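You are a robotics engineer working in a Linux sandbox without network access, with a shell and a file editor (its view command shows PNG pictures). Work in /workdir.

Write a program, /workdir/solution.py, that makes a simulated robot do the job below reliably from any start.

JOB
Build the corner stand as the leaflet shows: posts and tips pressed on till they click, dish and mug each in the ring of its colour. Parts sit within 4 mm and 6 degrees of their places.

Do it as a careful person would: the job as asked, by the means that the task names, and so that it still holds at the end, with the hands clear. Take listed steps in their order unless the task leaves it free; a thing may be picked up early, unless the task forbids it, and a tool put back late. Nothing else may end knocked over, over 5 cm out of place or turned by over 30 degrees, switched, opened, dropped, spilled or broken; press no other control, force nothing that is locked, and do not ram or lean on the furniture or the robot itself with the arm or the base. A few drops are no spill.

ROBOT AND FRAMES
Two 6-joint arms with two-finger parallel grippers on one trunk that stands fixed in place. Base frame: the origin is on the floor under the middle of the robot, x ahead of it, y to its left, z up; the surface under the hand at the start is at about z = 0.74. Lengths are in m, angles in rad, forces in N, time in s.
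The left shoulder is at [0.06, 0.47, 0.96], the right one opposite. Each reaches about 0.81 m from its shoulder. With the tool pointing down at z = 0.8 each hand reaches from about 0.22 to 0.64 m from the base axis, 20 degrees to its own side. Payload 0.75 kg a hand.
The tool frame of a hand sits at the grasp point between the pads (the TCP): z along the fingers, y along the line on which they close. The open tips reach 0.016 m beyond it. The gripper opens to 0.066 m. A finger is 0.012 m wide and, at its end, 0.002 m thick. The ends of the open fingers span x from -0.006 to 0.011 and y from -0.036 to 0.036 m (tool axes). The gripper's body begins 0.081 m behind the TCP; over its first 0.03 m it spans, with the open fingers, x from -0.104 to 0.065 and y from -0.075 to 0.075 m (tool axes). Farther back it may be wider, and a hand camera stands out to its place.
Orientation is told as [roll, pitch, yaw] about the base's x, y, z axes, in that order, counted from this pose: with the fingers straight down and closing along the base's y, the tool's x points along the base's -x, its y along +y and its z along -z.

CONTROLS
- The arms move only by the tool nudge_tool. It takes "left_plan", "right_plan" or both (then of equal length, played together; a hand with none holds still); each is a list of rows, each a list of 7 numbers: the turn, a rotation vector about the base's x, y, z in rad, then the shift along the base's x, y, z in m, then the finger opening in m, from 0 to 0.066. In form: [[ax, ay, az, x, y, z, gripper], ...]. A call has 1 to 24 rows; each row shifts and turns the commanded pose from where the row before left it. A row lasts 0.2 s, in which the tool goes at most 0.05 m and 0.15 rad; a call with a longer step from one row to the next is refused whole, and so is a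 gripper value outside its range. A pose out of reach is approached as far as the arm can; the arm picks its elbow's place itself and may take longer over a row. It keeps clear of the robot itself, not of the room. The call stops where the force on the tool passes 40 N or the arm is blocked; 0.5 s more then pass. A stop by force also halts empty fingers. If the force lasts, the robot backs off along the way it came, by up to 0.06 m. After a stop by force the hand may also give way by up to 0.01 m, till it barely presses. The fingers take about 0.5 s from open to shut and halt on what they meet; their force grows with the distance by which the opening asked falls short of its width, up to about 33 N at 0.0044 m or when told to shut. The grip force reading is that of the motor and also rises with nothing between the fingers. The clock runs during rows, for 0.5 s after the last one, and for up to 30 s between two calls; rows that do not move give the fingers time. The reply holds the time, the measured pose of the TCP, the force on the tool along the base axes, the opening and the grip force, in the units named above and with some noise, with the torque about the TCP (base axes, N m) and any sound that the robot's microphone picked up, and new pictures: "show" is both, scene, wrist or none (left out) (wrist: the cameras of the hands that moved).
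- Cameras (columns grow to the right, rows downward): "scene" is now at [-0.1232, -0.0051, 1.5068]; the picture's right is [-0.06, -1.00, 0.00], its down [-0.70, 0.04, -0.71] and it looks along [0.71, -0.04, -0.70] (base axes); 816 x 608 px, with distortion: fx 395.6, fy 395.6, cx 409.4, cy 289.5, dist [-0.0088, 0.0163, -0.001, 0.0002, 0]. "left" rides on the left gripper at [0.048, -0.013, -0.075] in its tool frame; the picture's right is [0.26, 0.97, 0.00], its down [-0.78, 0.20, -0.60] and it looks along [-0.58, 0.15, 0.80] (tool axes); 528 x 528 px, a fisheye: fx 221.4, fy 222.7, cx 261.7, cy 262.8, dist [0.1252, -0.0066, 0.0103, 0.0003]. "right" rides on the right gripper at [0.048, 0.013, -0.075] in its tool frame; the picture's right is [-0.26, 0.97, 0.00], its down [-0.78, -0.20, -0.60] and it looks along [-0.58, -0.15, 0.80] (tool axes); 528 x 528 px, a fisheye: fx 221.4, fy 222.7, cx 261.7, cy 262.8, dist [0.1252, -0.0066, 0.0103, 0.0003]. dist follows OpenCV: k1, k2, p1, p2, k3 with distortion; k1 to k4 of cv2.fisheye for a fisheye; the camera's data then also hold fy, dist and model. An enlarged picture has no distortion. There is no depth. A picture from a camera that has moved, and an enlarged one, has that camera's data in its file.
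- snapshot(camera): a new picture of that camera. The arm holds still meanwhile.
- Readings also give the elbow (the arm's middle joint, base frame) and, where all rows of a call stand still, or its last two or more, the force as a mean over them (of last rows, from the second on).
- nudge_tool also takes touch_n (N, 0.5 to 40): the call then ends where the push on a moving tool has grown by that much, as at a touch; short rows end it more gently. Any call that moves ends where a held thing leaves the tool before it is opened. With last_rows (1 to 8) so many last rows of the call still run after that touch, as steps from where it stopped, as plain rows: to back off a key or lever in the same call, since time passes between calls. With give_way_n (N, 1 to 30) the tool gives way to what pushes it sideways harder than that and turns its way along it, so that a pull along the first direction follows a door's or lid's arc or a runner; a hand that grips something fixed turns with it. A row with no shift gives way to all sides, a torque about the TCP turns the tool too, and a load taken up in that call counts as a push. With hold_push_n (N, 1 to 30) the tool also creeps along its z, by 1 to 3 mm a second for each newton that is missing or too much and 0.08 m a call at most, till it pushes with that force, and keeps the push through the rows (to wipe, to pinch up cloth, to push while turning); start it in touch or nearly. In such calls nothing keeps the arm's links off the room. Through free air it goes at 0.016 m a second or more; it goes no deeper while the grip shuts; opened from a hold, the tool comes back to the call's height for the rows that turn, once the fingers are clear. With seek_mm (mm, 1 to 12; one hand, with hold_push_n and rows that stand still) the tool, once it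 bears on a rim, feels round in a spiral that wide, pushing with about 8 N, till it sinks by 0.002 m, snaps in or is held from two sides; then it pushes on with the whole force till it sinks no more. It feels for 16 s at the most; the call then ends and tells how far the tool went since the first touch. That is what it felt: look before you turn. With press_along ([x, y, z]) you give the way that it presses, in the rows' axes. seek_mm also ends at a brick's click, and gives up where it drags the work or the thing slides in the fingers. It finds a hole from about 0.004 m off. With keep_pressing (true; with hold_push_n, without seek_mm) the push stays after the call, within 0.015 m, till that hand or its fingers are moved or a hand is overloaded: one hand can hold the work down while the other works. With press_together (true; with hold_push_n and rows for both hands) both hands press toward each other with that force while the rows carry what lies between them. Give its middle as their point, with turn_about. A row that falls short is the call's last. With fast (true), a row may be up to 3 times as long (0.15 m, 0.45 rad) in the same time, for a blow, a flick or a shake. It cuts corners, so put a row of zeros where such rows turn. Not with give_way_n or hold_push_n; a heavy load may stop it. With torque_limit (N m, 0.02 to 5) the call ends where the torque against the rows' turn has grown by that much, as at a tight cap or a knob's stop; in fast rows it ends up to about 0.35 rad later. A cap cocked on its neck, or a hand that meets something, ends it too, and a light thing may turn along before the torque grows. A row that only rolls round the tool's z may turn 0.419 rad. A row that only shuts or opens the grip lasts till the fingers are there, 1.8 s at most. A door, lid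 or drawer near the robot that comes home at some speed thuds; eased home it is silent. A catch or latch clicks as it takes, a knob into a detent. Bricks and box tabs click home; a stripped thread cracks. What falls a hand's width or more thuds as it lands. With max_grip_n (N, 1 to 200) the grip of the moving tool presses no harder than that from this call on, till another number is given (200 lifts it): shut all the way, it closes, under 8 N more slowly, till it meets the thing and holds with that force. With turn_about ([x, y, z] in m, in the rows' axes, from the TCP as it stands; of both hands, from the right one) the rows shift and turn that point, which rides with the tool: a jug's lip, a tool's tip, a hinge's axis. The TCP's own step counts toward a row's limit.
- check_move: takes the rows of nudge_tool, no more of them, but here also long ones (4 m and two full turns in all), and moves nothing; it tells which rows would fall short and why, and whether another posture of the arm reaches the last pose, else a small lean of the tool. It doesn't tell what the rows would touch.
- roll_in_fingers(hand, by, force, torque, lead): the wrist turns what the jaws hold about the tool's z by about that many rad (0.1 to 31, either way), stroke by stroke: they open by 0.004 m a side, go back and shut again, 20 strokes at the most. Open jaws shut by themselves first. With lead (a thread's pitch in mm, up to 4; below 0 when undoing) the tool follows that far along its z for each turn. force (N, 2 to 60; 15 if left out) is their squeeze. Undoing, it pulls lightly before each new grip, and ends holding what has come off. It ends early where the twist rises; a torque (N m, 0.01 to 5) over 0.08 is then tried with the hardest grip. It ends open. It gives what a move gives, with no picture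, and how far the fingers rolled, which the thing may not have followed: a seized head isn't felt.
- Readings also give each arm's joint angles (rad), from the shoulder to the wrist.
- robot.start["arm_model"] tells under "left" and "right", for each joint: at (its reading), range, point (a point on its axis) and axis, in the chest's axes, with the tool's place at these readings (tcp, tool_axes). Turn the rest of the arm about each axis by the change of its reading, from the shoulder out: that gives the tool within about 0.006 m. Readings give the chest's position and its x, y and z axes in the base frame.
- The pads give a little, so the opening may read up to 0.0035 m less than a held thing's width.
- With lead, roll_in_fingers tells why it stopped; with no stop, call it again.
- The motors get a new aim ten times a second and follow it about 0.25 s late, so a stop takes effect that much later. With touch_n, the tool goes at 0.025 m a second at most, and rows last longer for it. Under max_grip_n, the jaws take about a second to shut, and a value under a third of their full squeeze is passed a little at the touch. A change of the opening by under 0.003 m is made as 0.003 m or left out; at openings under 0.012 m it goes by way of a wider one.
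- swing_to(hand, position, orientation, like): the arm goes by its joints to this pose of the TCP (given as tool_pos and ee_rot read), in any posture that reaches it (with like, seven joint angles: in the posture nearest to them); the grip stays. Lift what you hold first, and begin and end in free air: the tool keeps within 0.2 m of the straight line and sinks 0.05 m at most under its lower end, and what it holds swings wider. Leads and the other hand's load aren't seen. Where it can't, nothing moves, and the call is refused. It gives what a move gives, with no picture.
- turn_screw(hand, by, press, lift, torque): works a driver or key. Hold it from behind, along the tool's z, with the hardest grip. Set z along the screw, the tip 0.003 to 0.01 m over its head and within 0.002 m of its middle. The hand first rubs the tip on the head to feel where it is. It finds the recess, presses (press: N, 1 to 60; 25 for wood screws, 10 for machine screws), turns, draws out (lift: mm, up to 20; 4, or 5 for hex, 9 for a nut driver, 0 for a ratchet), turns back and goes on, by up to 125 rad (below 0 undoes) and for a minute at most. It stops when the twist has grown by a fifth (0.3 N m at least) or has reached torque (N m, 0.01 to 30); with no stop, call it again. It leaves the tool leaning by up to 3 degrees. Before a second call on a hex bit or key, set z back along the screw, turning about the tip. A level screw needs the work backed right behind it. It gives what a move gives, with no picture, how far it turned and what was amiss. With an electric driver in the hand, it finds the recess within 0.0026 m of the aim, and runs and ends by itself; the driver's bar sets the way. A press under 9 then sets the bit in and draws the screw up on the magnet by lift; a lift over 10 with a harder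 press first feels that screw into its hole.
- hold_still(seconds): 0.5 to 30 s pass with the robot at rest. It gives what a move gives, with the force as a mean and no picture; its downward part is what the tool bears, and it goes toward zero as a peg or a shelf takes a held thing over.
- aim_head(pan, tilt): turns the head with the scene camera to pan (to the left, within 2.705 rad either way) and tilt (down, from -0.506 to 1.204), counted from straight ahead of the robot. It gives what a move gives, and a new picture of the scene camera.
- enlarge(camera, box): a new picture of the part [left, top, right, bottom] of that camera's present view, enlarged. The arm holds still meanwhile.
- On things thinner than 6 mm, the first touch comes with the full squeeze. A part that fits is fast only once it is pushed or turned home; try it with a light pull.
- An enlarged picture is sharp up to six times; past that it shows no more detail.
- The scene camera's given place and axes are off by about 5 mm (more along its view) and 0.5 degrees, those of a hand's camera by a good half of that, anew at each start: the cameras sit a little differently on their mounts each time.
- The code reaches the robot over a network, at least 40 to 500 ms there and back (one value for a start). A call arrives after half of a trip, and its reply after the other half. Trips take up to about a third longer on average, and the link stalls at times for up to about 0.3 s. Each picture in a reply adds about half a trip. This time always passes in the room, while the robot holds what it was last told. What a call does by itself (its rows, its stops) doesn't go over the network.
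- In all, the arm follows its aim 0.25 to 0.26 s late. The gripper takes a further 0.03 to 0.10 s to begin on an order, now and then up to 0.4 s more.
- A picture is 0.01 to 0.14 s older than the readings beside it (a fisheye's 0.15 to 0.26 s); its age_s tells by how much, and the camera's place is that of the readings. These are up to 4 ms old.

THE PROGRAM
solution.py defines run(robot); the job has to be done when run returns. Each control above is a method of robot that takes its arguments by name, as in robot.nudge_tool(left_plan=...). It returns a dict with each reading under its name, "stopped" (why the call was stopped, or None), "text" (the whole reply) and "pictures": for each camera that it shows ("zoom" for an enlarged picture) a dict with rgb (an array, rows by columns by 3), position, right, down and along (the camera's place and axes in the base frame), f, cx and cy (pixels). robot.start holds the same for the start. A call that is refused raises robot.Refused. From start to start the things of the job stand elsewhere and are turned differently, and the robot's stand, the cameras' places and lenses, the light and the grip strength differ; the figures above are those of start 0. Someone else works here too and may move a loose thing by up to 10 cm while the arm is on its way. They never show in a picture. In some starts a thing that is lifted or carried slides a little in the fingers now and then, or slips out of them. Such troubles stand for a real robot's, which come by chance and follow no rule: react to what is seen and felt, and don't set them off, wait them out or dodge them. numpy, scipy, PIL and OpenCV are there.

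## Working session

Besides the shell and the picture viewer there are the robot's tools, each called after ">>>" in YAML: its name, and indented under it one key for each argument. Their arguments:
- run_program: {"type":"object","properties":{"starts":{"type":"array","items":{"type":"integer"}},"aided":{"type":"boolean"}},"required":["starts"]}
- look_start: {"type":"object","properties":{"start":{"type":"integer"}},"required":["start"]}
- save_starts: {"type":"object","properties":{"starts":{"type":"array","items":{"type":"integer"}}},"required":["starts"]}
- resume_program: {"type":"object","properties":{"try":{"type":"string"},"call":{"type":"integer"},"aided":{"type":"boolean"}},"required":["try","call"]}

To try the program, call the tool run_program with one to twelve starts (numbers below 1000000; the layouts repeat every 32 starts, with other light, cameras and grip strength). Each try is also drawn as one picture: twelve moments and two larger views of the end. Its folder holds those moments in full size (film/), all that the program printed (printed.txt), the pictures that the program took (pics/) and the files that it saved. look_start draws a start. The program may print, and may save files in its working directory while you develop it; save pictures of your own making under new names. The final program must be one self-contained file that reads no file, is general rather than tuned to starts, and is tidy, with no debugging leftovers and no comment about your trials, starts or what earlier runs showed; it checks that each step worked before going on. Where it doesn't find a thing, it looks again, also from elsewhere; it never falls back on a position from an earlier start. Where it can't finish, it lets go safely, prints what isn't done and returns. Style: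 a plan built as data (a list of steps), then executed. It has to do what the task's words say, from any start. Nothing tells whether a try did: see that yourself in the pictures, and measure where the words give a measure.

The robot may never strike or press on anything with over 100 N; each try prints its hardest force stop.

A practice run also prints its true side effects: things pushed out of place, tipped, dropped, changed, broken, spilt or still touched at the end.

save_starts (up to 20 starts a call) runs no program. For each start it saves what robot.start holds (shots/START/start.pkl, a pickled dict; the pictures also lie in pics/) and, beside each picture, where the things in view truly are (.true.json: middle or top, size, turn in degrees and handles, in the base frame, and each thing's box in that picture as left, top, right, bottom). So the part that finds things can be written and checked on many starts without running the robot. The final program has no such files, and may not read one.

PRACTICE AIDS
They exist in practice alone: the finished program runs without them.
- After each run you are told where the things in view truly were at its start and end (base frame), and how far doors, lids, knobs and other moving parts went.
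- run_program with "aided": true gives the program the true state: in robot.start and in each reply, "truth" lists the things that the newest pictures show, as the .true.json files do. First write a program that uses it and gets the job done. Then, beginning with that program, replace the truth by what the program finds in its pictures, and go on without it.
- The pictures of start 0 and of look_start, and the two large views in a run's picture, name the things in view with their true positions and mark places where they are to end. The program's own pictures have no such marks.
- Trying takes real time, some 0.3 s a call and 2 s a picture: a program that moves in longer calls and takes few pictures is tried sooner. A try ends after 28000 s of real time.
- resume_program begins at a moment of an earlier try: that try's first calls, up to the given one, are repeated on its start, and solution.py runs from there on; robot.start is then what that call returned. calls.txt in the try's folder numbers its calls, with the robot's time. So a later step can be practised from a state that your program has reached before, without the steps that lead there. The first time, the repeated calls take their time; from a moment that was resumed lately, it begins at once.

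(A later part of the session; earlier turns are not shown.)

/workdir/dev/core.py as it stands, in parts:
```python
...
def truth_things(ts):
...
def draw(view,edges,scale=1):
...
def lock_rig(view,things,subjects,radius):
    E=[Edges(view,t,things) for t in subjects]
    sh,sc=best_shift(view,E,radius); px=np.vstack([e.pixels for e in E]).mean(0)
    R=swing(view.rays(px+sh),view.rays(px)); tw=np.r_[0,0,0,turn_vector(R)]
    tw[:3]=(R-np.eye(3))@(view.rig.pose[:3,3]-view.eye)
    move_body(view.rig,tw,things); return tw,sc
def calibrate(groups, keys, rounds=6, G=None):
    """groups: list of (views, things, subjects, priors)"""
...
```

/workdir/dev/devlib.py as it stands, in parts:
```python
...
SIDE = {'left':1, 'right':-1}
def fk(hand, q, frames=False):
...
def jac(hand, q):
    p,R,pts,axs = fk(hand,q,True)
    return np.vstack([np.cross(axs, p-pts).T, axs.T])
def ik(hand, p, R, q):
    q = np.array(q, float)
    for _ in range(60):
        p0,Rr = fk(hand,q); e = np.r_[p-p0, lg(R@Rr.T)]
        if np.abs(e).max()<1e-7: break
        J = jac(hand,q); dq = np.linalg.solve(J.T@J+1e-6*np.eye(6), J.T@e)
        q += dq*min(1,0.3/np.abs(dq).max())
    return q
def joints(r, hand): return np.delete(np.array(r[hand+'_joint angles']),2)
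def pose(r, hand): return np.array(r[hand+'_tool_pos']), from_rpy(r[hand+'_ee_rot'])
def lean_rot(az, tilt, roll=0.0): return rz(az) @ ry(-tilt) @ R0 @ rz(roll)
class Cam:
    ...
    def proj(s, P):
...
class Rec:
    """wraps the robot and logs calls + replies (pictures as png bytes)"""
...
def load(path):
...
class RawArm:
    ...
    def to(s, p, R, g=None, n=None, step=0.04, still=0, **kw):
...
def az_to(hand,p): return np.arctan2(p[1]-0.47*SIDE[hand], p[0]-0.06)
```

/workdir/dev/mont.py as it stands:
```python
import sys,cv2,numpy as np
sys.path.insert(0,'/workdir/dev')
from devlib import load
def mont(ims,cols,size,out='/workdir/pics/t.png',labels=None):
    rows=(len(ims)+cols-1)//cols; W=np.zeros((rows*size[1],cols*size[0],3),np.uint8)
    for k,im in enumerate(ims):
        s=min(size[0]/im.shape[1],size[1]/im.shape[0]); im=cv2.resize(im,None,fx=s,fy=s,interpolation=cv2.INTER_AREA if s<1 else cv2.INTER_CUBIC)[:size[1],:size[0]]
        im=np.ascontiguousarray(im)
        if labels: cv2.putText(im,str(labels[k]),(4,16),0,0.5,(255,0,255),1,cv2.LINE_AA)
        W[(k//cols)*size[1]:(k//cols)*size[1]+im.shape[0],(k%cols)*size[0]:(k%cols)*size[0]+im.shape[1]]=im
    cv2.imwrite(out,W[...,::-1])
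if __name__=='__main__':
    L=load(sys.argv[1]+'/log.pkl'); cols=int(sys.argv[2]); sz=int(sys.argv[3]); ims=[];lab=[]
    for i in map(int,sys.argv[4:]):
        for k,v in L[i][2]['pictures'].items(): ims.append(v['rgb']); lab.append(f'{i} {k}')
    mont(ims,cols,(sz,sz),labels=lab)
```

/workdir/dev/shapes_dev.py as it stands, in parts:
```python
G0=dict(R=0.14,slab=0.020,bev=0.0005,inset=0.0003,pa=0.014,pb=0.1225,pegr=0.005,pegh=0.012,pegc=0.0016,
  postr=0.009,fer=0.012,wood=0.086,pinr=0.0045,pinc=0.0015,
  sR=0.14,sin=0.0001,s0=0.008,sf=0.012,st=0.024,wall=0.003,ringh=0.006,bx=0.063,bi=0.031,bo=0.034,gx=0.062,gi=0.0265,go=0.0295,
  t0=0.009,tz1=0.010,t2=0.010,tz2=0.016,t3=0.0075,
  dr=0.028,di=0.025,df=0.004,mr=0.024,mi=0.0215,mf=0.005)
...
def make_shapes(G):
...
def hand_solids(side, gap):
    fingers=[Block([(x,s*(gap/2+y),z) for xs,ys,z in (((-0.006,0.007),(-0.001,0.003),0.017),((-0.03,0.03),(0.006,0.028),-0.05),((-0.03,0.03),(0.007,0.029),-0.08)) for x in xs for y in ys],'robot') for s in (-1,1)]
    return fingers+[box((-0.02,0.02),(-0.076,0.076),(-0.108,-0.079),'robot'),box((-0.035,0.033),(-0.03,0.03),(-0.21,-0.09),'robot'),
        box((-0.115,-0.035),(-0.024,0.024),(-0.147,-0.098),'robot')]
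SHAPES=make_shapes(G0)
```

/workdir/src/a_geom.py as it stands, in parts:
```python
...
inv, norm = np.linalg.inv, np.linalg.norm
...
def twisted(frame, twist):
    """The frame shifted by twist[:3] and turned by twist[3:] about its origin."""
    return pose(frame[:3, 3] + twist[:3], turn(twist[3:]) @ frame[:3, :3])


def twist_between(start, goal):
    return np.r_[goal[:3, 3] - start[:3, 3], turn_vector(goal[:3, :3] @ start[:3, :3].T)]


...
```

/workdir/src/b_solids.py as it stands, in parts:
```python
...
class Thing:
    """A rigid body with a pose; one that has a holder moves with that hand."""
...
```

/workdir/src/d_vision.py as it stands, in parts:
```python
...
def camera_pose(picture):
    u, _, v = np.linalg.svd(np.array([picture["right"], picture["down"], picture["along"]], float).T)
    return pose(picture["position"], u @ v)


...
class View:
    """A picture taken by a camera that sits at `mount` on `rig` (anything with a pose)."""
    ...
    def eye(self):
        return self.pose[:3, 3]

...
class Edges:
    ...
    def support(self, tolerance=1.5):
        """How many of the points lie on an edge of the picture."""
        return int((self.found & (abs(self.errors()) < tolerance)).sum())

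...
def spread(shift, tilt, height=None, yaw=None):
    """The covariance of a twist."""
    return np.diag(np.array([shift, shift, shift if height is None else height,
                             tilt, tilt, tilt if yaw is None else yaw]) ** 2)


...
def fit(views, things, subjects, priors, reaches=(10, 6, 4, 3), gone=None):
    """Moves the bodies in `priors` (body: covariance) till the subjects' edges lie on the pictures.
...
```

View /workdir/pics/t.png

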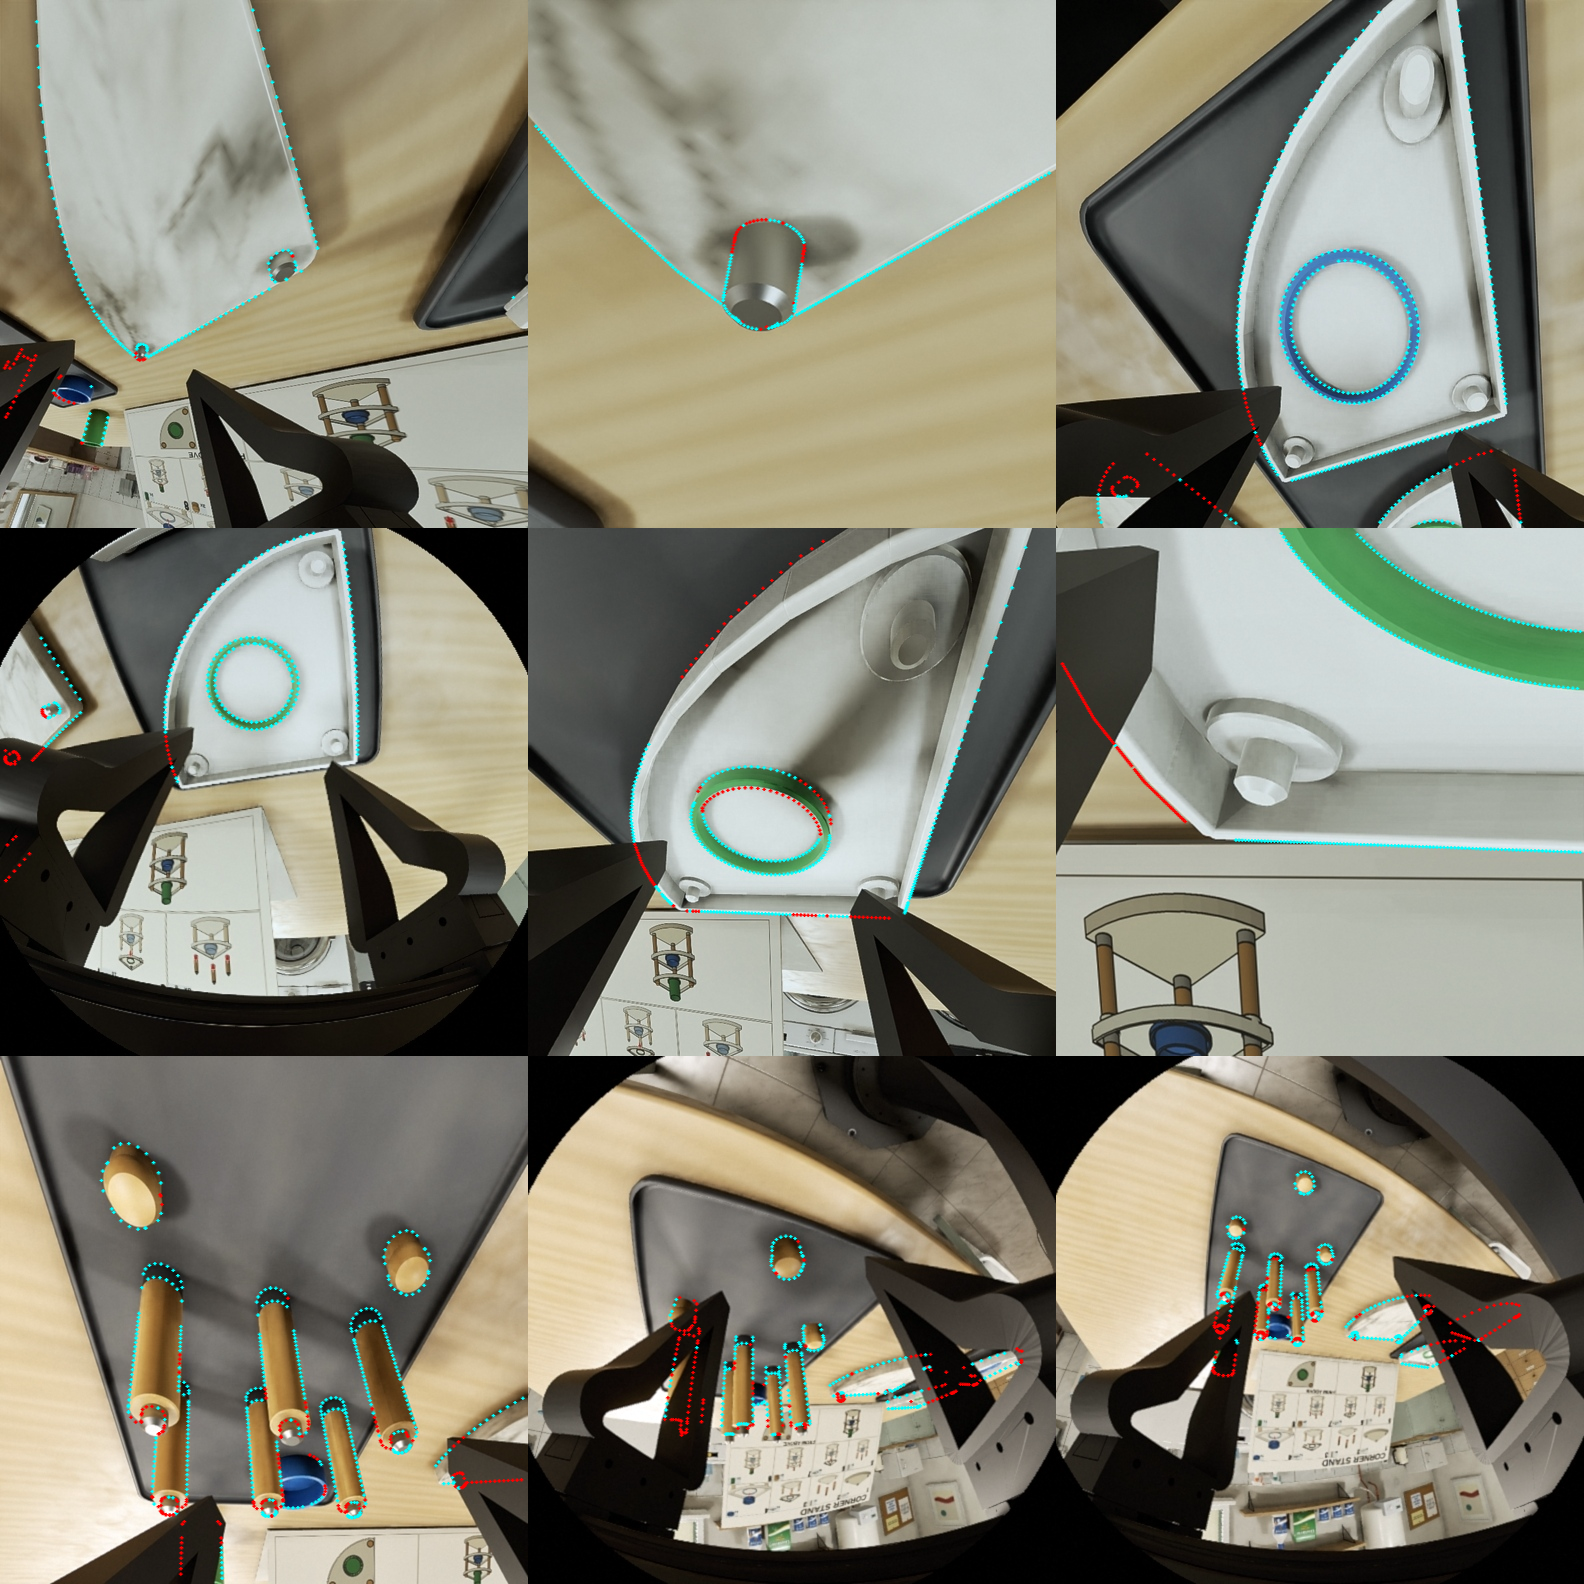

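```bash
cd /workdir
cat > solution.py <<'EOF'
import sys; sys.path.insert(0,'/workdir/dev')
from devlib import *
def run(robot):
    robot = Rec(robot); rng=np.random.default_rng(1)
    arms={h:RawArm(robot,h) for h in ('left','right')}
    def park(h):
        p=[0.3,0.42*SIDE[h],1.05]; arms[h].to(p,lean_rot(az_to(h,p),0))
    park('left'); park('right')
    r=robot.snapshot(camera='scene'); sc=Cam(r['pictures']['scene'])
    T={}
    for t in r['truth']: T.setdefault(t['name'],[]).append(np.array(t['centre']))
    for P in (T['marble stand base'][0],T['soap shelf'][0],T['mug shelf'][0],np.mean(T['bamboo post'],0),T['round soap dish'][0],T['tooth mug'][0]):
        u=sc.proj(P); robot.enlarge(camera='scene',box=[int(u[0]-64),int(u[1]-48),int(u[0]+64),int(u[1]+48)])
    for h,c in (('left',T['marble stand base'][0]+[0.0,0,0.085]),('right',np.mean(T['bamboo post'],0)+[0,0,0.10])):
        a=arms[h]; 
        def need(p):
            d=np.hypot(p[0]-0.06,p[1]-0.47*SIDE[h]); return np.arcsin(np.clip((d-0.55)/0.2,0,0.6))
        a.to(c+[0,0,0.06],lean_rot(az_to(h,c),0.4)); a.to(c,lean_rot(az_to(h,c),0.4),still=2,show='wrist'); q0=a.qc.copy()
        for j in range(6):
            for sg in (1,-1):
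                q=q0.copy(); q[j]+=sg*(0.04 if j<3 else 0.08); a.to(*fk(h,q),n=2); a.to(*fk(h,q0),n=2,still=2,show='wrist')
        for k in range(14):
            p=c+rng.uniform([-0.07,-0.05,0.0],[0.05,0.12 if h=='left' else 0.05,0.1])
            if k>9 and h=='left': p=T['soap shelf' if k<12 else 'mug shelf'][0]+rng.uniform([0,-0.03,0.08],[0.04,0.03,0.11])
            a.to(p,lean_rot(az_to(h,p)+rng.uniform(-0.4,0.4),rng.uniform(need(p),0.65),rng.uniform(-0.3,0.3)),still=2,show='wrist')
        a.to(a.p+[0,0,0.1],a.R); park(h)
EOF
```

```text
(no output)
```

>>> run_program:
  starts: [1,7,27]
  aided: true

```text
start 1: the program ran to its end; ended at 153 s after 93 calls; force stops 0; side effects: none; picture: runs/009_start1/film.png
truly, at the start (base frame, m): marble stand base middle [0.416, 0.098, 0.756], turned -92.0 degrees; soap shelf middle [0.346, 0.3, 0.759], turned -90.0 degrees; mug shelf middle [0.516, 0.301, 0.758], turned -90.0 degrees; round soap dish middle [0.644, -0.24, 0.752], turned -125.0 degrees; tooth mug middle [0.54, -0.179, 0.782], turned -33.0 degrees; bamboo post middle [0.475, -0.125, 0.792], turned -92.0 degrees; bamboo post middle [0.473, -0.18, 0.792], turned -92.0 degrees; bamboo post middle [0.472, -0.235, 0.792], turned -92.0 degrees; bamboo post middle [0.41, -0.123, 0.792], turned -92.0 degrees; bamboo post middle [0.408, -0.178, 0.792], turned -92.0 degrees; bamboo post middle [0.407, -0.233, 0.792], turned -92.0 degrees; post tip middle [0.39, -0.049, 0.751], turned -67.0 degrees; post tip middle [0.296, -0.057, 0.751], turned 66.0 degrees; post tip middle [0.364, -0.196, 0.756], turned 75.0 degrees; black post tray middle [0.438, -0.179, 0.747], turned -92.0 degrees; black shelf tray middle [0.431, 0.301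, 0.745], turned -90.0 degrees
truly, at the end (base frame, m): marble stand base middle [0.416, 0.098, 0.756], turned -92.0 degrees; soap shelf middle [0.346, 0.3, 0.759], turned -90.0 degrees; mug shelf middle [0.516, 0.301, 0.758], turned -90.0 degrees; round soap dish middle [0.644, -0.24, 0.752], turned -125.0 degrees; tooth mug middle [0.54, -0.179, 0.782], turned -33.0 degrees; bamboo post middle [0.475, -0.125, 0.792], turned -92.0 degrees; bamboo post middle [0.473, -0.18, 0.792], turned -92.0 degrees; bamboo post middle [0.472, -0.235, 0.792], turned -92.0 degrees; bamboo post middle [0.41, -0.123, 0.792], turned -92.0 degrees; bamboo post middle [0.408, -0.178, 0.792], turned -92.0 degrees; bamboo post middle [0.407, -0.233, 0.792], turned -92.0 degrees; post tip middle [0.39, -0.049, 0.751], turned -67.0 degrees; post tip middle [0.296, -0.057, 0.751], turned 66.0 degrees; post tip middle [0.364, -0.196, 0.756], turned 75.0 degrees; black shelf tray middle [0.431, 0.301, 0.745], turned -90.0 degrees; black post tray middle [0.438, -0.179, 0.747], turned -92.0 degrees

start 7: the program ran to its end; ended at 152 s after 93 calls; force stops 0; side effects: none; picture: runs/009_start7/film.png
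truly, at the start (base frame, m): marble stand base middle [0.429, 0.021, 0.756], turned -101.0 degrees; soap shelf middle [0.352, 0.262, 0.759], turned -89.0 degrees; mug shelf middle [0.522, 0.264, 0.758], turned -89.0 degrees; round soap dish middle [0.542, -0.238, 0.757], turned -76.0 degrees; tooth mug middle [0.719, -0.26, 0.777], turned -93.0 degrees; bamboo post middle [0.469, -0.167, 0.792], turned -89.0 degrees; bamboo post middle [0.47, -0.222, 0.792], turned -89.0 degrees; bamboo post middle [0.471, -0.277, 0.792], turned -89.0 degrees; bamboo post middle [0.404, -0.168, 0.792], turned -89.0 degrees; bamboo post middle [0.405, -0.223, 0.792], turned -89.0 degrees; bamboo post middle [0.406, -0.278, 0.792], turned -89.0 degrees; post tip middle [0.364, -0.18, 0.756], turned -113.0 degrees; post tip middle [0.326, -0.088, 0.751], turned -179.0 degrees; post tip middle [0.299, -0.242, 0.756], turned 147.0 degrees; black shelf tray middle [0.437, 0.263, 0.745], turned -89.0 degrees; black post tray middle [0.435, -0.223, 0.747], turned -89.0 degrees
truly, at the end (base frame, m): marble stand base middle [0.429, 0.021, 0.756], turned -101.0 degrees; soap shelf middle [0.352, 0.262, 0.759], turned -89.0 degrees; mug shelf middle [0.522, 0.264, 0.758], turned -89.0 degrees; round soap dish middle [0.542, -0.238, 0.757], turned -76.0 degrees; tooth mug middle [0.719, -0.26, 0.777], turned -93.0 degrees; bamboo post middle [0.469, -0.167, 0.792], turned -89.0 degrees; bamboo post middle [0.47, -0.222, 0.792], turned -89.0 degrees; bamboo post middle [0.471, -0.277, 0.792], turned -89.0 degrees; bamboo post middle [0.404, -0.168, 0.792], turned -89.0 degrees; bamboo post middle [0.405, -0.223, 0.792], turned -89.0 degrees; bamboo post middle [0.406, -0.278, 0.792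], turned -89.0 degrees; post tip middle [0.364, -0.18, 0.756], turned -113.0 degrees; post tip middle [0.326, -0.088, 0.751], turned -179.0 degrees; post tip middle [0.299, -0.242, 0.756], turned 147.0 degrees; black shelf tray middle [0.437, 0.263, 0.745], turned -89.0 degrees; black post tray middle [0.435, -0.223, 0.747], turned -89.0 degrees

start 27: the program ran to its end; ended at 145 s after 93 calls; force stops 0; side effects: none; picture: runs/009_start27/film.png
truly, at the start (base frame, m): marble stand base middle [0.457, 0.12, 0.756], turned -79.0 degrees; soap shelf middle [0.342, 0.357, 0.759], turned -91.0 degrees; mug shelf middle [0.512, 0.354, 0.758], turned -91.0 degrees; round soap dish middle [0.551, -0.062, 0.757], turned -16.0 degrees; tooth mug middle [0.563, -0.153, 0.782], turned -90.0 degrees; bamboo post middle [0.48, -0.055, 0.792], turned -90.0 degrees; bamboo post middle [0.48, -0.11, 0.792], turned -90.0 degrees; bamboo post middle [0.48, -0.165, 0.792], turned -90.0 degrees; bamboo post middle [0.415, -0.055, 0.792], turned -90.0 degrees; bamboo post middle [0.415, -0.11, 0.792], turned -90.0 degrees; bamboo post middle [0.415, -0.165, 0.792], turned -90.0 degrees; post tip middle [0.429, 0.007, 0.751], turned 112.0 degrees; post tip middle [0.354, -0.121, 0.756], turned 28.0 degrees; post tip middle [0.288, -0.11, 0.756], turned 64.0 degrees; black post tray middle [0.445, -0.11, 0.747], turned -90.0 degrees; black shelf tray middle [0.427, 0.356, 0.745], turned -91.0 degrees
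truly, at the end (base frame, m): marble stand base middle [0.457, 0.12, 0.756], turned -79.0 degrees; soap shelf middle [0.342, 0.357, 0.759], turned -91.0 degrees; mug shelf middle [0.512, 0.354, 0.758], turned -91.0 degrees; round soap dish middle [0.551, -0.062, 0.757], turned -16.0 degrees; tooth mug middle [0.563, -0.153, 0.782], turned -90.0 degrees; bamboo post middle [0.48, -0.055, 0.792], turned -90.0 degrees; bamboo post middle [0.48, -0.11, 0.792], turned -90.0 degrees; bamboo post middle [0.48, -0.165, 0.792], turned -90.0 degrees; bamboo post middle [0.415, -0.055, 0.792], turned -90.0 degrees; bamboo post middle [0.415, -0.11, 0.792], turned -90.0 degrees; bamboo post middle [0.415, -0.165, 0.792], turned -90.0 degrees; post tip middle [0.429, 0.007, 0.751], turned 112.0 degrees; post tip middle [0.354, -0.121, 0.756], turned 28.0 degrees; post tip middle [0.288, -0.11, 0.756], turned 64.0 degrees; black shelf tray middle [0.427, 0.356, 0.745], turned -91.0 degrees
```

```bash
cd /workdir/dev; python3 - <<'EOF'
s=open('shapes_dev.py').read()
s=s.replace("SHAPES=make_shapes(G0)","""G0.update(slab=0.018,inset=0.0,pa=0.014,pb=0.1235,pegh=0.0125,fer=0.011,wood=0.087,pinr=0.0042,pinc=0.001,sin=-0.0008,s0=0.0088,sf=0.0116,st=0.0234,bx=0.0637,gx=0.0637,bi=0.0302,bo=0.0336,gi=0.0261,go=0.0295,t0=0.0092,tz1=0.0085,t2=0.0102,tz2=0.015,t3=0.0076,dr=0.0272)
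SHAPES=make_shapes(G0)""")
open('shapes_dev.py','w').write(s)
EOF
cat > t5.py <<'EOF'
from core import *
import devlib as D
out={}
for s in (1,7,27):
    L=load(f'../runs/009_start{s}/log.pkl')
    things=truth_things(json.load(open(f'../shots/{s}/pics/000_scene.true.json'))['things'])
    sub=[t for t in things if t.kind not in('table','tray')]
    for h in ('left','right'):
        M=[inv(pose(*D.pose(r,h)))@camera_pose(r['pictures'][h]) for n,kw,r in L[1:] if h in r['pictures']]
        Mm=twisted(M[0],np.mean([twist_between(M[0],m) for m in M],0)); print(s,h,'mount',Mm[:3].round(4).tolist(),np.std([twist_between(Mm,m) for m in M],0)*1e3)
        prev=np.zeros(6); rows=[]
        for i,(n,kw,r) in enumerate(L[1:]):
            if h not in r['pictures']: continue
            p=r['pictures'][h]; read=camera_pose(p)@inv(Mm); q=D.ik(h,read[:3,3],read[:3,:3],D.joints(r,h))
            hand=Thing('hand',pose(*D.fk(h,q+prev)),hand_solids(1,0.066)); v=View(p,hand,Mm); T=things+[hand]
            near=[t for t in sub if norm(t.centre-v.eye)<0.33]
            lock_rig(v,T,near,30)
            fit([v],T,near,{hand:spread(0.01,0.06)},(10,8,6,4))
            E,C=fit([v],T,near,{hand:spread(0.01,0.06)},(4,3,3))
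            dq=D.ik(h,hand.pose[:3,3],hand.pose[:3,:3],q)-q
            if not rows: prev=dq
            rows.append((q,hand.pose.copy(),C[hand],read,sum(e.support() for e in E)/sum(len(e.local) for e in E)))
            if s==1 or len(rows)<14 and h=='left': print('  ',len(rows),'%.2f'%rows[-1][4],(twist_between(read,hand.pose)*[1e3,1e3,1e3,57.3,57.3,57.3]).round(1),'dq',(dq*1e3).round(0),'q',q.round(2) if len(rows)>13 else '')
        out[s,h]=rows
pickle.dump(out,open('kin.pkl','wb'))
EOF
time python3 t5.py
```

```text
1 left mount [[0.2556, -0.7763, -0.5762, 0.0477], [0.9668, 0.205, 0.1527, -0.012], [-0.0004, -0.5961, 0.8029, -0.0759]] [0.2836 0.1774 0.1277 0.7083 0.6268 0.5409]
   1 0.92 [ 2.8  3.6 -4.8 -0.8  1.5  1.3] dq [-18.  10.  -1.  46.   1. -23.] q 
   2 0.91 [ 2.4  3.9 -4.7 -0.8  1.3  1.3] dq [-17.   8.   4.  43.  -6. -21.] q 
   3 0.90 [ 2.5  3.8 -4.7 -0.8  1.4  1.3] dq [-18.   9.   3.  44.  -4. -21.] q 
   4 0.87 [ 1.9  3.8 -4.9 -0.8  1.   1.3] dq [-15.   7.   8.  37. -12. -17.] q 
   5 0.90 [ 2.3  3.9 -4.8 -1.   1.2  1.3] dq [-18.   7.   7.  45. -10. -23.] q 
   6 0.88 [ 2.1  3.7 -4.8 -0.9  1.2  1.3] dq [-16.   8.   5.  41.  -8. -19.] q 
   7 0.90 [ 2.5  3.8 -4.7 -0.9  1.3  1.3] dq [-17.   8.   4.  43.  -6. -22.] q 
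   8 0.89 [ 2.1  4.1 -4.9 -0.9  1.2  1.4] dq [-17.   6.   8.  42. -11. -19.] q 
   9 0.88 [ 2.3  3.9 -5.  -0.9  1.2  1.3] dq [-17.   8.   6.  42.  -9. -21.] q 
   10 0.91 [ 2.   4.1 -5.1 -0.9  1.1  1.3] dq [-16.   6.  10.  40. -14. -19.] q 
   11 0.88 [ 2.7  3.3 -4.6 -1.1  1.1  1.3] dq [-17.   7.   6.  43. -13. -22.] q 
   12 0.91 [ 2.4  4.1 -4.8 -0.9  1.2  1.3] dq [-18.   7.   6.  44.  -9. -23.] q 
   13 0.89 [ 2.1  4.  -5.  -0.9  1.2  1.3] dq [-17.   7.   7.  43. -10. -22.] q 
   14 0.75 [ 1.2  1.5 -5.6 -0.4  1.3  1.2] dq [-13.  17.  -7.  25.   3.  -6.] q [ 0.68  0.33  1.87 -0.09  0.77  0.49]
   15 0.93 [ 3.1  1.5 -3.1 -1.   1.5  1. ] dq [-16.  13.  -8.  39.  10. -15.] q [ 0.66  0.39  1.67  0.37  0.69 -0.73]
   16 0.82 [ 1.4 -0.  -4.9 -0.8  1.   1.1] dq [-12.  14.  -3.  27.  -6.  -7.] q [ 0.71  0.35  1.76  0.02  0.96 -0.  ]
   17 0.95 [ 0.3  3.2 -5.9 -1.4  1.   0.9] dq [-17.  -2.  28.  41. -31. -22.] q [ 0.85  0.34  1.66  0.1   0.88 -0.55]
   18 0.91 [ 0.3  1.5 -4.2 -1.2  1.2  0.7] dq [-15.   6.   6.  33.  -6. -14.] q [ 0.62  0.49  1.41  0.04  1.14 -0.49]
   19 0.87 [ 0.3  5.4 -5.4 -1.   1.   0.5] dq [-17.  -6.  29.  34. -28. -21.] q [ 0.89  0.45  1.54 -0.11  0.79  0.06]
   20 0.86 [ 0.4  2.4 -6.7 -1.7  0.5  1.2] dq [-15.   4.  30.  64. -42. -47.] q [ 0.77  0.22  1.96  0.33  0.63 -0.89]
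   21 0.95 [ 0.9  3.6 -5.  -1.1  1.2  0.8] dq [-17.  -0.  19.  36. -18. -16.] q [ 0.8   0.39  1.53  0.03  0.9  -0.16]
   22 0.85 [ 1.5  0.2 -5.1 -0.5  1.4  1. ] dq [-14.  17.  -7.  27.   3.  -8.] q [ 0.76  0.22  1.82 -0.02  0.99  0.06]
   23 0.85 [ 1.6  5.6 -6.1 -0.6  0.9  1.5] dq [-13.   0.  20.  10. -18.  15.] q [ 0.99  0.28  1.77 -0.32  0.59  0.59]
   24 0.88 [ 3.4  1.5 -4.  -1.   1.3  1.4] dq [-19.  23. -13.  49.  10. -31.] q [ 0.37  0.04  2.37  0.39  0.37 -0.83]
   25 0.92 [ 3.9  0.7 -3.6 -1.2  1.2  1.3] dq [-19.  23. -12.  50.   9. -32.] q [ 0.38  0.05  2.31  0.52  0.46 -1.18]
   26 0.94 [-1.7  2.7 -4.9 -1.7 -0.3  0.9] dq [-15.  -7.  33.  32. -38. -16.] q [0.32 0.56 1.48 0.   1.06 0.07]
   27 0.96 [ 0.4  1.9 -3.6 -1.3  0.5  0.8] dq [-13.   5.   6.  30.  -9. -14.] q [ 0.33  0.58  1.43  0.11  0.99 -0.43]
1 right mount [[-0.2564, -0.7754, -0.5771, 0.0478], [0.9666, -0.2063, -0.1523, 0.0128], [-0.001, -0.5968, 0.8024, -0.075]] [0.1783 0.1469 0.1391 0.6236 0.5976 0.5629]
   1 0.39 [-3.5  5.8  3.1 -3.6 -1.9  2.9] dq [ 39.   2. -19. -97.  30.  39.] q 
   2 0.59 [-5.   4.1 -0.  -4.  -3.7  5.8] dq [  40.   -7.   14. -108.  -14.   -5.] q 
   3 0.62 [-4.   4.2 -0.8 -3.9 -3.2  6.1] dq [ 34.  -2.   7. -91.  -8. -26.] q 
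   4 0.62 [-5.1  4.5  0.1 -3.8 -3.5  6. ] dq [  39.   -7.   14. -102.  -15.  -13.] q 
   5 0.64 [-4.2  3.8  0.4 -3.7 -3.3  6. ] dq [ 33.  -6.  10. -86. -10. -31.] q 
   6 0.62 [-4.3  4.2 -0.3 -3.8 -3.2  6.1] dq [ 34.  -4.   9. -89. -10. -28.] q 
   7 0.60 [-3.6  4.3 -0.4 -3.8 -3.1  6.1] dq [ 32.  -1.   4. -83.  -5. -34.] q 
   8 0.63 [-4.9  4.9  0.5 -4.3 -3.5  5.8] dq [  42.   -4.    7. -111.   -5.   -3.] q 
   9 0.61 [-4.1  3.9 -0.2 -3.9 -3.4  6.1] dq [ 35.  -4.  10. -95. -10. -25.] q 
   10 0.61 [-3.9  4.  -0.5 -3.7 -3.1  6. ] dq [ 33.  -2.   7. -86.  -8. -30.] q 
   11 0.62 [-4.3  4.  -0.1 -3.8 -3.1  6. ] dq [ 34.  -4.   8. -89.  -7. -26.] q 
   12 0.62 [-4.2  4.  -0.1 -3.8 -3.2  6.1] dq [ 34.  -4.   9. -89.  -9. -28.] q 
   13 0.61 [-4.5  3.9 -1.  -3.8 -3.5  5.9] dq [ 36.  -4.  13. -97. -16. -18.] q 
   14 0.71 [-6.2  0.3 -1.3 -2.9 -4.8  5.6] dq [ 38. -21.  37. -96. -45. -19.] q [ 0.7   0.14  1.92  0.17  0.69 -0.38]
   15 0.77 [-2.8  2.8 -2.2 -4.1 -3.6  4.5] dq [ 37.  -6.  22. -91. -24. -21.] q [ 0.65  0.32  1.47 -0.04  1.   -0.03]
   16 0.65 [-3.9  3.4 -0.2 -3.9 -4.2  5.4] dq [  45.  -22.   46. -101.  -48.  -13.] q [ 0.58  0.46  1.42 -0.07  1.12  0.54]
   17 0.62 [-4.3  5.4  5.3 -5.1 -2.9  5.2] dq [  47.   -7.   -7. -117.   23.    7.] q [ 0.58  0.21  1.83 -0.04  0.69  0.07]
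   18 0.73 [-3.   1.4 -2.3 -3.5 -4.1  4.9] dq [ 36. -12.  33. -90. -35. -26.] q [ 0.71  0.32  1.49 -0.03  1.04  0.04]
   19 0.72 [-5.   1.1  0.1 -3.1 -4.6  6. ] dq [  49.  -24.   41. -106.  -42.   -5.] q [ 0.69  0.17  1.87 -0.03  0.92  0.22]
   20 0.72 [-2.9  2.1 -4.3 -4.1 -3.3  4.4] dq [ 32.  -2.  15. -82. -18. -31.] q [ 0.6   0.37  1.41  0.12  0.99 -0.04]
   21 0.70 [-1.9  0.  -1.  -3.1 -3.6  5.6] dq [ 31. -15.  31. -81. -35. -37.] q [ 0.63  0.43  1.5   0.02  1.06 -0.22]
   22 0.69 [-3.6  0.5 -1.2 -3.3 -4.2  5.6] dq [ 33. -14.  27. -89. -32. -32.] q [ 0.67  0.33  1.66  0.13  0.85 -0.53]
   23 0.68 [-1.   0.1 -2.2 -3.5 -3.1  4.8] dq [ 31.  -9.  23. -80. -26. -34.] q [ 0.57  0.52  1.28  0.04  1.26 -0.17]
   24 0.67 [-3.8  0.7 -1.8 -3.4 -4.1  5.8] dq [ 41. -13.  25. -97. -31. -17.] q [ 0.66  0.22  1.83  0.11  0.88 -0.09]
   25 0.73 [-2.8  3.3 -1.5 -3.7 -3.8  5.2] dq [ 40.  -5.  20. -91. -23. -23.] q [ 0.69  0.34  1.52 -0.04  1.03  0.45]
   26 0.76 [-4.8  2.8 -1.6 -3.5 -4.6  5.1] dq [  43.   -9.   27. -105.  -29.   -9.] q [ 0.81  0.2   1.71 -0.06  0.84  0.09]
   27 0.61 [-9.   5.8 -0.8 -3.  -4.5  5.7] dq [  38.  -11.   34. -165.  -50.   58.] q [ 0.68  0.18  2.08  0.05  0.26 -0.17]
7 left mount [[0.2545, -0.7762, -0.5768, 0.0472], [0.9671, 0.2047, 0.1511, -0.0128], [0.0008, -0.5963, 0.8028, -0.0755]] [0.1974 0.2528 0.1888 0.6172 0.6781 0.5397]
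   1 0.91 [-0.8  3.9  4.2 -3.9  0.5  1.8] dq [-17. -39.  72.  71. -79. -25.] q 
   2 0.88 [-0.9  3.9  4.2 -3.7  0.4  1.8] dq [-16. -38.  69.  66. -76. -21.] q 
   3 0.90 [-0.6  3.9  4.  -3.8  0.5  1.9] dq [-17. -36.  67.  69. -74. -22.] q 
   4 0.87 [-0.7  3.4  4.1 -3.7  0.5  1.9] dq [-16. -36.  66.  67. -74. -20.] q 
   5 0.89 [-0.9  4.1  4.  -3.9  0.4  1.8] dq [-17. -39.  73.  70. -80. -25.] q 
   6 0.88 [-0.8  3.8  3.8 -3.8  0.3  1.8] dq [-16. -38.  71.  67. -80. -22.] q 
   7 0.91 [-0.9  4.   4.3 -3.9  0.4  1.8] dq [-17. -39.  73.  70. -80. -24.] q 
   8 0.90 [-0.7  3.8  4.1 -3.8  0.5  1.9] dq [-17. -37.  69.  70. -76. -24.] q 
   9 0.88 [-1.1  3.9  4.  -3.8  0.3  1.8] dq [-16. -39.  72.  65. -80. -20.] q 
   10 0.89 [-1.1  3.7  4.  -3.8  0.3  1.8] dq [-15. -38.  71.  65. -79. -19.] q 
   11 0.89 [-0.8  4.   4.1 -3.8  0.5  1.9] dq [-17. -38.  70.  68. -77. -22.] q 
   12 0.90 [-0.9  3.6  4.  -3.8  0.4  1.9] dq [-16. -37.  69.  65. -77. -19.] q 
   13 0.86 [-1.3  3.8  3.8 -3.8  0.3  1.8] dq [-15. -38.  73.  64. -81. -18.] q 
7 right mount [[-0.2578, -0.7756, -0.5762, 0.048], [0.9662, -0.2065, -0.1543, 0.0125], [0.0006, -0.5965, 0.8026, -0.0751]] [0.2026 0.1695 0.1641 0.6619 0.6243 0.6058]
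27 left mount [[0.2567, -0.775, -0.5775, 0.0475], [0.9665, 0.2062, 0.1529, -0.0124], [0.0006, -0.5974, 0.8019, -0.0754]] [0.1849 0.1807 0.1745 0.6617 0.642  0.5071]
   1 0.87 [-3.7  7.2 -4.  -0.2  1.3  1.9] dq [-9. -8. 26. 13. -4. 19.] q 
   2 0.89 [-4.   7.7 -4.3 -0.3  1.3  1.8] dq [-9. -9. 30. 16. -7. 14.] q 
   3 0.90 [-3.8  7.6 -4.1 -0.4  1.2  2. ] dq [ -9. -10.  31.  14. -10.  19.] q 
   4 0.94 [-3.9  7.1 -4.2 -0.1  1.2  2.1] dq [-7. -7. 27.  6. -6. 27.] q 
   5 0.89 [-3.7  7.1 -3.1 -0.5  1.3  1.9] dq [-10. -10.  28.  20.  -6.  13.] q 
   6 0.89 [-3.3  7.9 -4.2 -0.2  1.4  2. ] dq [-11.  -7.  26.  17.  -2.  16.] q 
   7 0.87 [-3.5  7.4 -4.3 -0.2  1.3  2. ] dq [-9. -8. 27. 12. -5. 21.] q 
   8 0.90 [-3.1  7.5 -3.7 -0.3  1.5  1.9] dq [-11.  -7.  23.  20.   1.  13.] q 
   9 0.89 [-3.2  7.5 -3.9 -0.3  1.4  2. ] dq [-10.  -7.  24.  17.  -1.  16.] q 
   10 0.92 [-3.6  7.4 -4.  -0.3  1.3  2. ] dq [-9. -9. 28. 13. -6. 20.] q 
   11 0.89 [-3.4  7.4 -4.3 -0.3  1.4  2. ] dq [-10.  -7.  27.  15.  -5.  19.] q 
   12 0.89 [-3.2  7.5 -3.8 -0.2  1.5  2. ] dq [-11.  -7.  22.  17.   2.  16.] q 
   13 0.90 [-4.2  7.5 -4.4 -0.2  1.   2. ] dq [ -7. -11.  34.   5. -14.  26.] q 
27 right mount [[-0.2551, -0.7762, -0.5765, 0.0479], [0.9669, -0.2042, -0.153, 0.0126], [0.001, -0.5965, 0.8026, -0.075]] [0.1524 0.1226 0.1123 0.562  0.6047 0.5619]
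real	0m36.103s
user	0m36.208s
sys	0m0.439s
```

```bash
cd /workdir/dev; cat > t6.py <<'EOF'
from core import *
import devlib as D
out=pickle.load(open('kin.pkl','rb'))
def basis(h,q):
    p,R,pts,axs=D.fk(h,q,True); J=D.jac(h,q)
    com=[(pts[1]+pts[2])/2,(pts[2]+pts[3])/2,pts[4]+0.4*(p-pts[4])]; m=[0.8,0.7,0.7]
    tau=np.array([sum(m[k]*np.cross(com[k]-pts[j],[0,0,-9.8])@axs[j] for k in range(3) if k>=[0,0,1,2,2,2][j]) for j in range(6)])
    return np.hstack([block_diag(R,R),J,(J*tau)[:,1:5],np.eye(6)])
for name,sig in (('tool',[4e-3]*3+[0.05]*3+[1e-9]*16),('joints',[1e-9]*6+[0.05]*6+[1e-9]*10),('tool+j',[4e-3]*3+[0.05]*3+[0.01]*6+[1e-9]*10),('tool+j+sag',[4e-3]*3+[0.05]*3+[0.01]*6+[0.004,0.004,0.02,0.02]+[1e-9]*6),('tool+world',[4e-3]*3+[0.05]*3+[1e-9]*10+[4e-3]*3+[0.03]*3)):
    print(name)
    for (s,h),rows in out.items():
        rows=rows[12:]
        A=[basis(h,r[0]) for r in rows]; y=[twist_between(r[3],r[1]) for r in rows]; W=[inv(r[2]+spread(0.0005,0.003)) for r in rows]
        H=np.diag(1/np.array(sig)**2)+sum(a.T@w@a for a,w in zip(A,W)); x=np.linalg.solve(H,sum(a.T@w@b for a,w,b in zip(A,W,y)))
        res=np.array([b-a@x for a,b in zip(A,y)])*[1e3,1e3,1e3,57.3,57.3,57.3]
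        print('  ',s,h,res.std(0).round(2),(x[np.array(sig)>1e-8]*1e3).round(0))
EOF
python3 t6.py
```

```text
tool
   1 left [1.28 1.98 0.99 0.6  0.45 0.42] [  2.   3.   4.  18.   1. -24.]
   1 right [1.95 1.58 2.09 0.71 1.   0.84] [   2.    4.    0.   56.  -17. -117.]
   7 left [2.16 2.38 1.38 0.67 1.21 0.8 ] [  2.   2.  -4.  28. -46. -40.]
   7 right [2.27 3.6  4.35 1.16 2.02 1.27] [   0.    8.    1.   65.   -6. -114.]
   27 left [1.86 2.2  1.59 0.6  0.63 0.28] [  7.   1.   0.  12.  15. -34.]
   27 right [2.32 1.04 1.06 0.36 0.98 0.86] [ 1. -1.  8. 40. 22.  6.]
joints
   1 left [1.22 1.3  1.12 0.36 0.45 0.15] [-15.  13.  -6.  33.   4. -13.]
   1 right [1.21 0.91 1.84 0.4  0.49 0.26] [ 34. -12.  25. -84. -30. -32.]
   7 left [2.1  1.69 0.9  0.41 0.52 0.27] [-19. -27.  40.  61. -46. -16.]
   7 right [2.53 1.98 3.95 1.08 1.2  0.93] [  52.   -2.    7. -111.  -12.    7.]
   27 left [2.32 1.84 1.44 0.27 0.63 0.13] [-11.  -4.  13.  20.  13.  10.]
   27 right [1.74 0.63 1.14 0.24 0.55 0.23] [ 15.  27. -23. -59.  20.  53.]
tool+j
   1 left [1.24 1.32 1.01 0.33 0.43 0.16] [  0.   1.   2.   2.  -6.   6. -12.  10.  -6.  29.   9.  -0.]
   1 right [1.1  0.53 1.81 0.35 0.53 0.15] [  3.   1.  -3.  15. -10. -46.  29.   6.   1. -68. -14.  -2.]
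   7 left [1.38 1.38 0.84 0.34 0.47 0.17] [  4.   2.  -4.   4. -15.   3. -12.  -9.  18.  51. -35.  -0.]
   7 right [2.09 1.86 4.07 1.05 1.31 0.87] [  2.   2.   4.  12.   6. -11.  43. -10.   4. -95.  -6.  -0.]
   27 left [1.82 1.39 1.12 0.27 0.61 0.1 ] [  4.  -1.  -3.  -1.  -4. -10. -11.  12.  -7.  19.  19.   0.]
   27 right [1.59 0.53 0.99 0.23 0.55 0.25] [ -2.   1.   6.   4.  -0.  44.  11.   8.  -8. -53.  22.   2.]
tool+j+sag
   1 left [1.1  1.08 0.86 0.36 0.39 0.16] [  1.   1.   2.   1.  -6.   6. -12.  18. -16.  29.   4.  -0.  -2.   4.  -8.  27.]
   1 right [1.16 0.54 1.65 0.34 0.51 0.15] [  3.   1.  -2.  15.  -9. -46.  28.  -3.  -7. -69. -16.  -2.   1.   3.   4.   7.]
   7 left [1.32 1.4  0.87 0.32 0.47 0.18] [  4.   2.  -4.   4. -16.   3. -12.  -4.  12.  51. -34.  -0.  -1.   3.   0. -12.]
   7 right [1.97 2.03 3.69 1.04 1.33 0.87] [  1.   2.   6.  12.   7. -12.  42. -16. -25. -95. -12.  -0.  -0.  12.  31.  25.]
   27 left [1.56 1.24 0.97 0.28 0.62 0.1 ] [  3.  -1.  -3.  -1.  -5. -11. -11.  22. -21.  18.  15.   0.  -2.   6.  -2.  16.]
   27 right [1.5  0.54 0.95 0.25 0.57 0.25] [ -2.   1.   7.   4.   1.  44.  11.   7.  -9. -53.  20.   2.  -0.   1.  -2.  24.]
tool+world
   1 left [1.37 1.62 0.99 0.34 0.49 0.23] [  1.   1.  -1.  -1. -17.  25.   2.   1.  -5.  -9.  38.  43.]
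   1 right [1.73 1.75 2.03 0.51 0.58 0.47] [  1.   2.  -2.   8.  -5.   5.  -2.   2.  -3. -60. -63. 101.]
   7 left [2.39 1.93 1.56 0.56 0.89 0.56] [  2.   2. -11.  -5. -12.  28.   1.  -1.  -7. -61.  22.  56.]
   7 right [2.16 3.46 4.2  1.31 1.37 0.87] [   0.    3.    5.    2.   -4.   82.   -4.    4.    4. -103.  -73.  168.]
   27 left [1.45 2.13 1.61 0.37 0.59 0.17] [  6.  -2.  -1.   4. -12.  13.   1.   3.  -2.   3.  36.  44.]
   27 right [1.87 1.2  1.18 0.26 0.65 0.47] [ -2.   1.   6.  -5.  -8.  83.   0.  -3.  -2. -72. -26.  60.]
```

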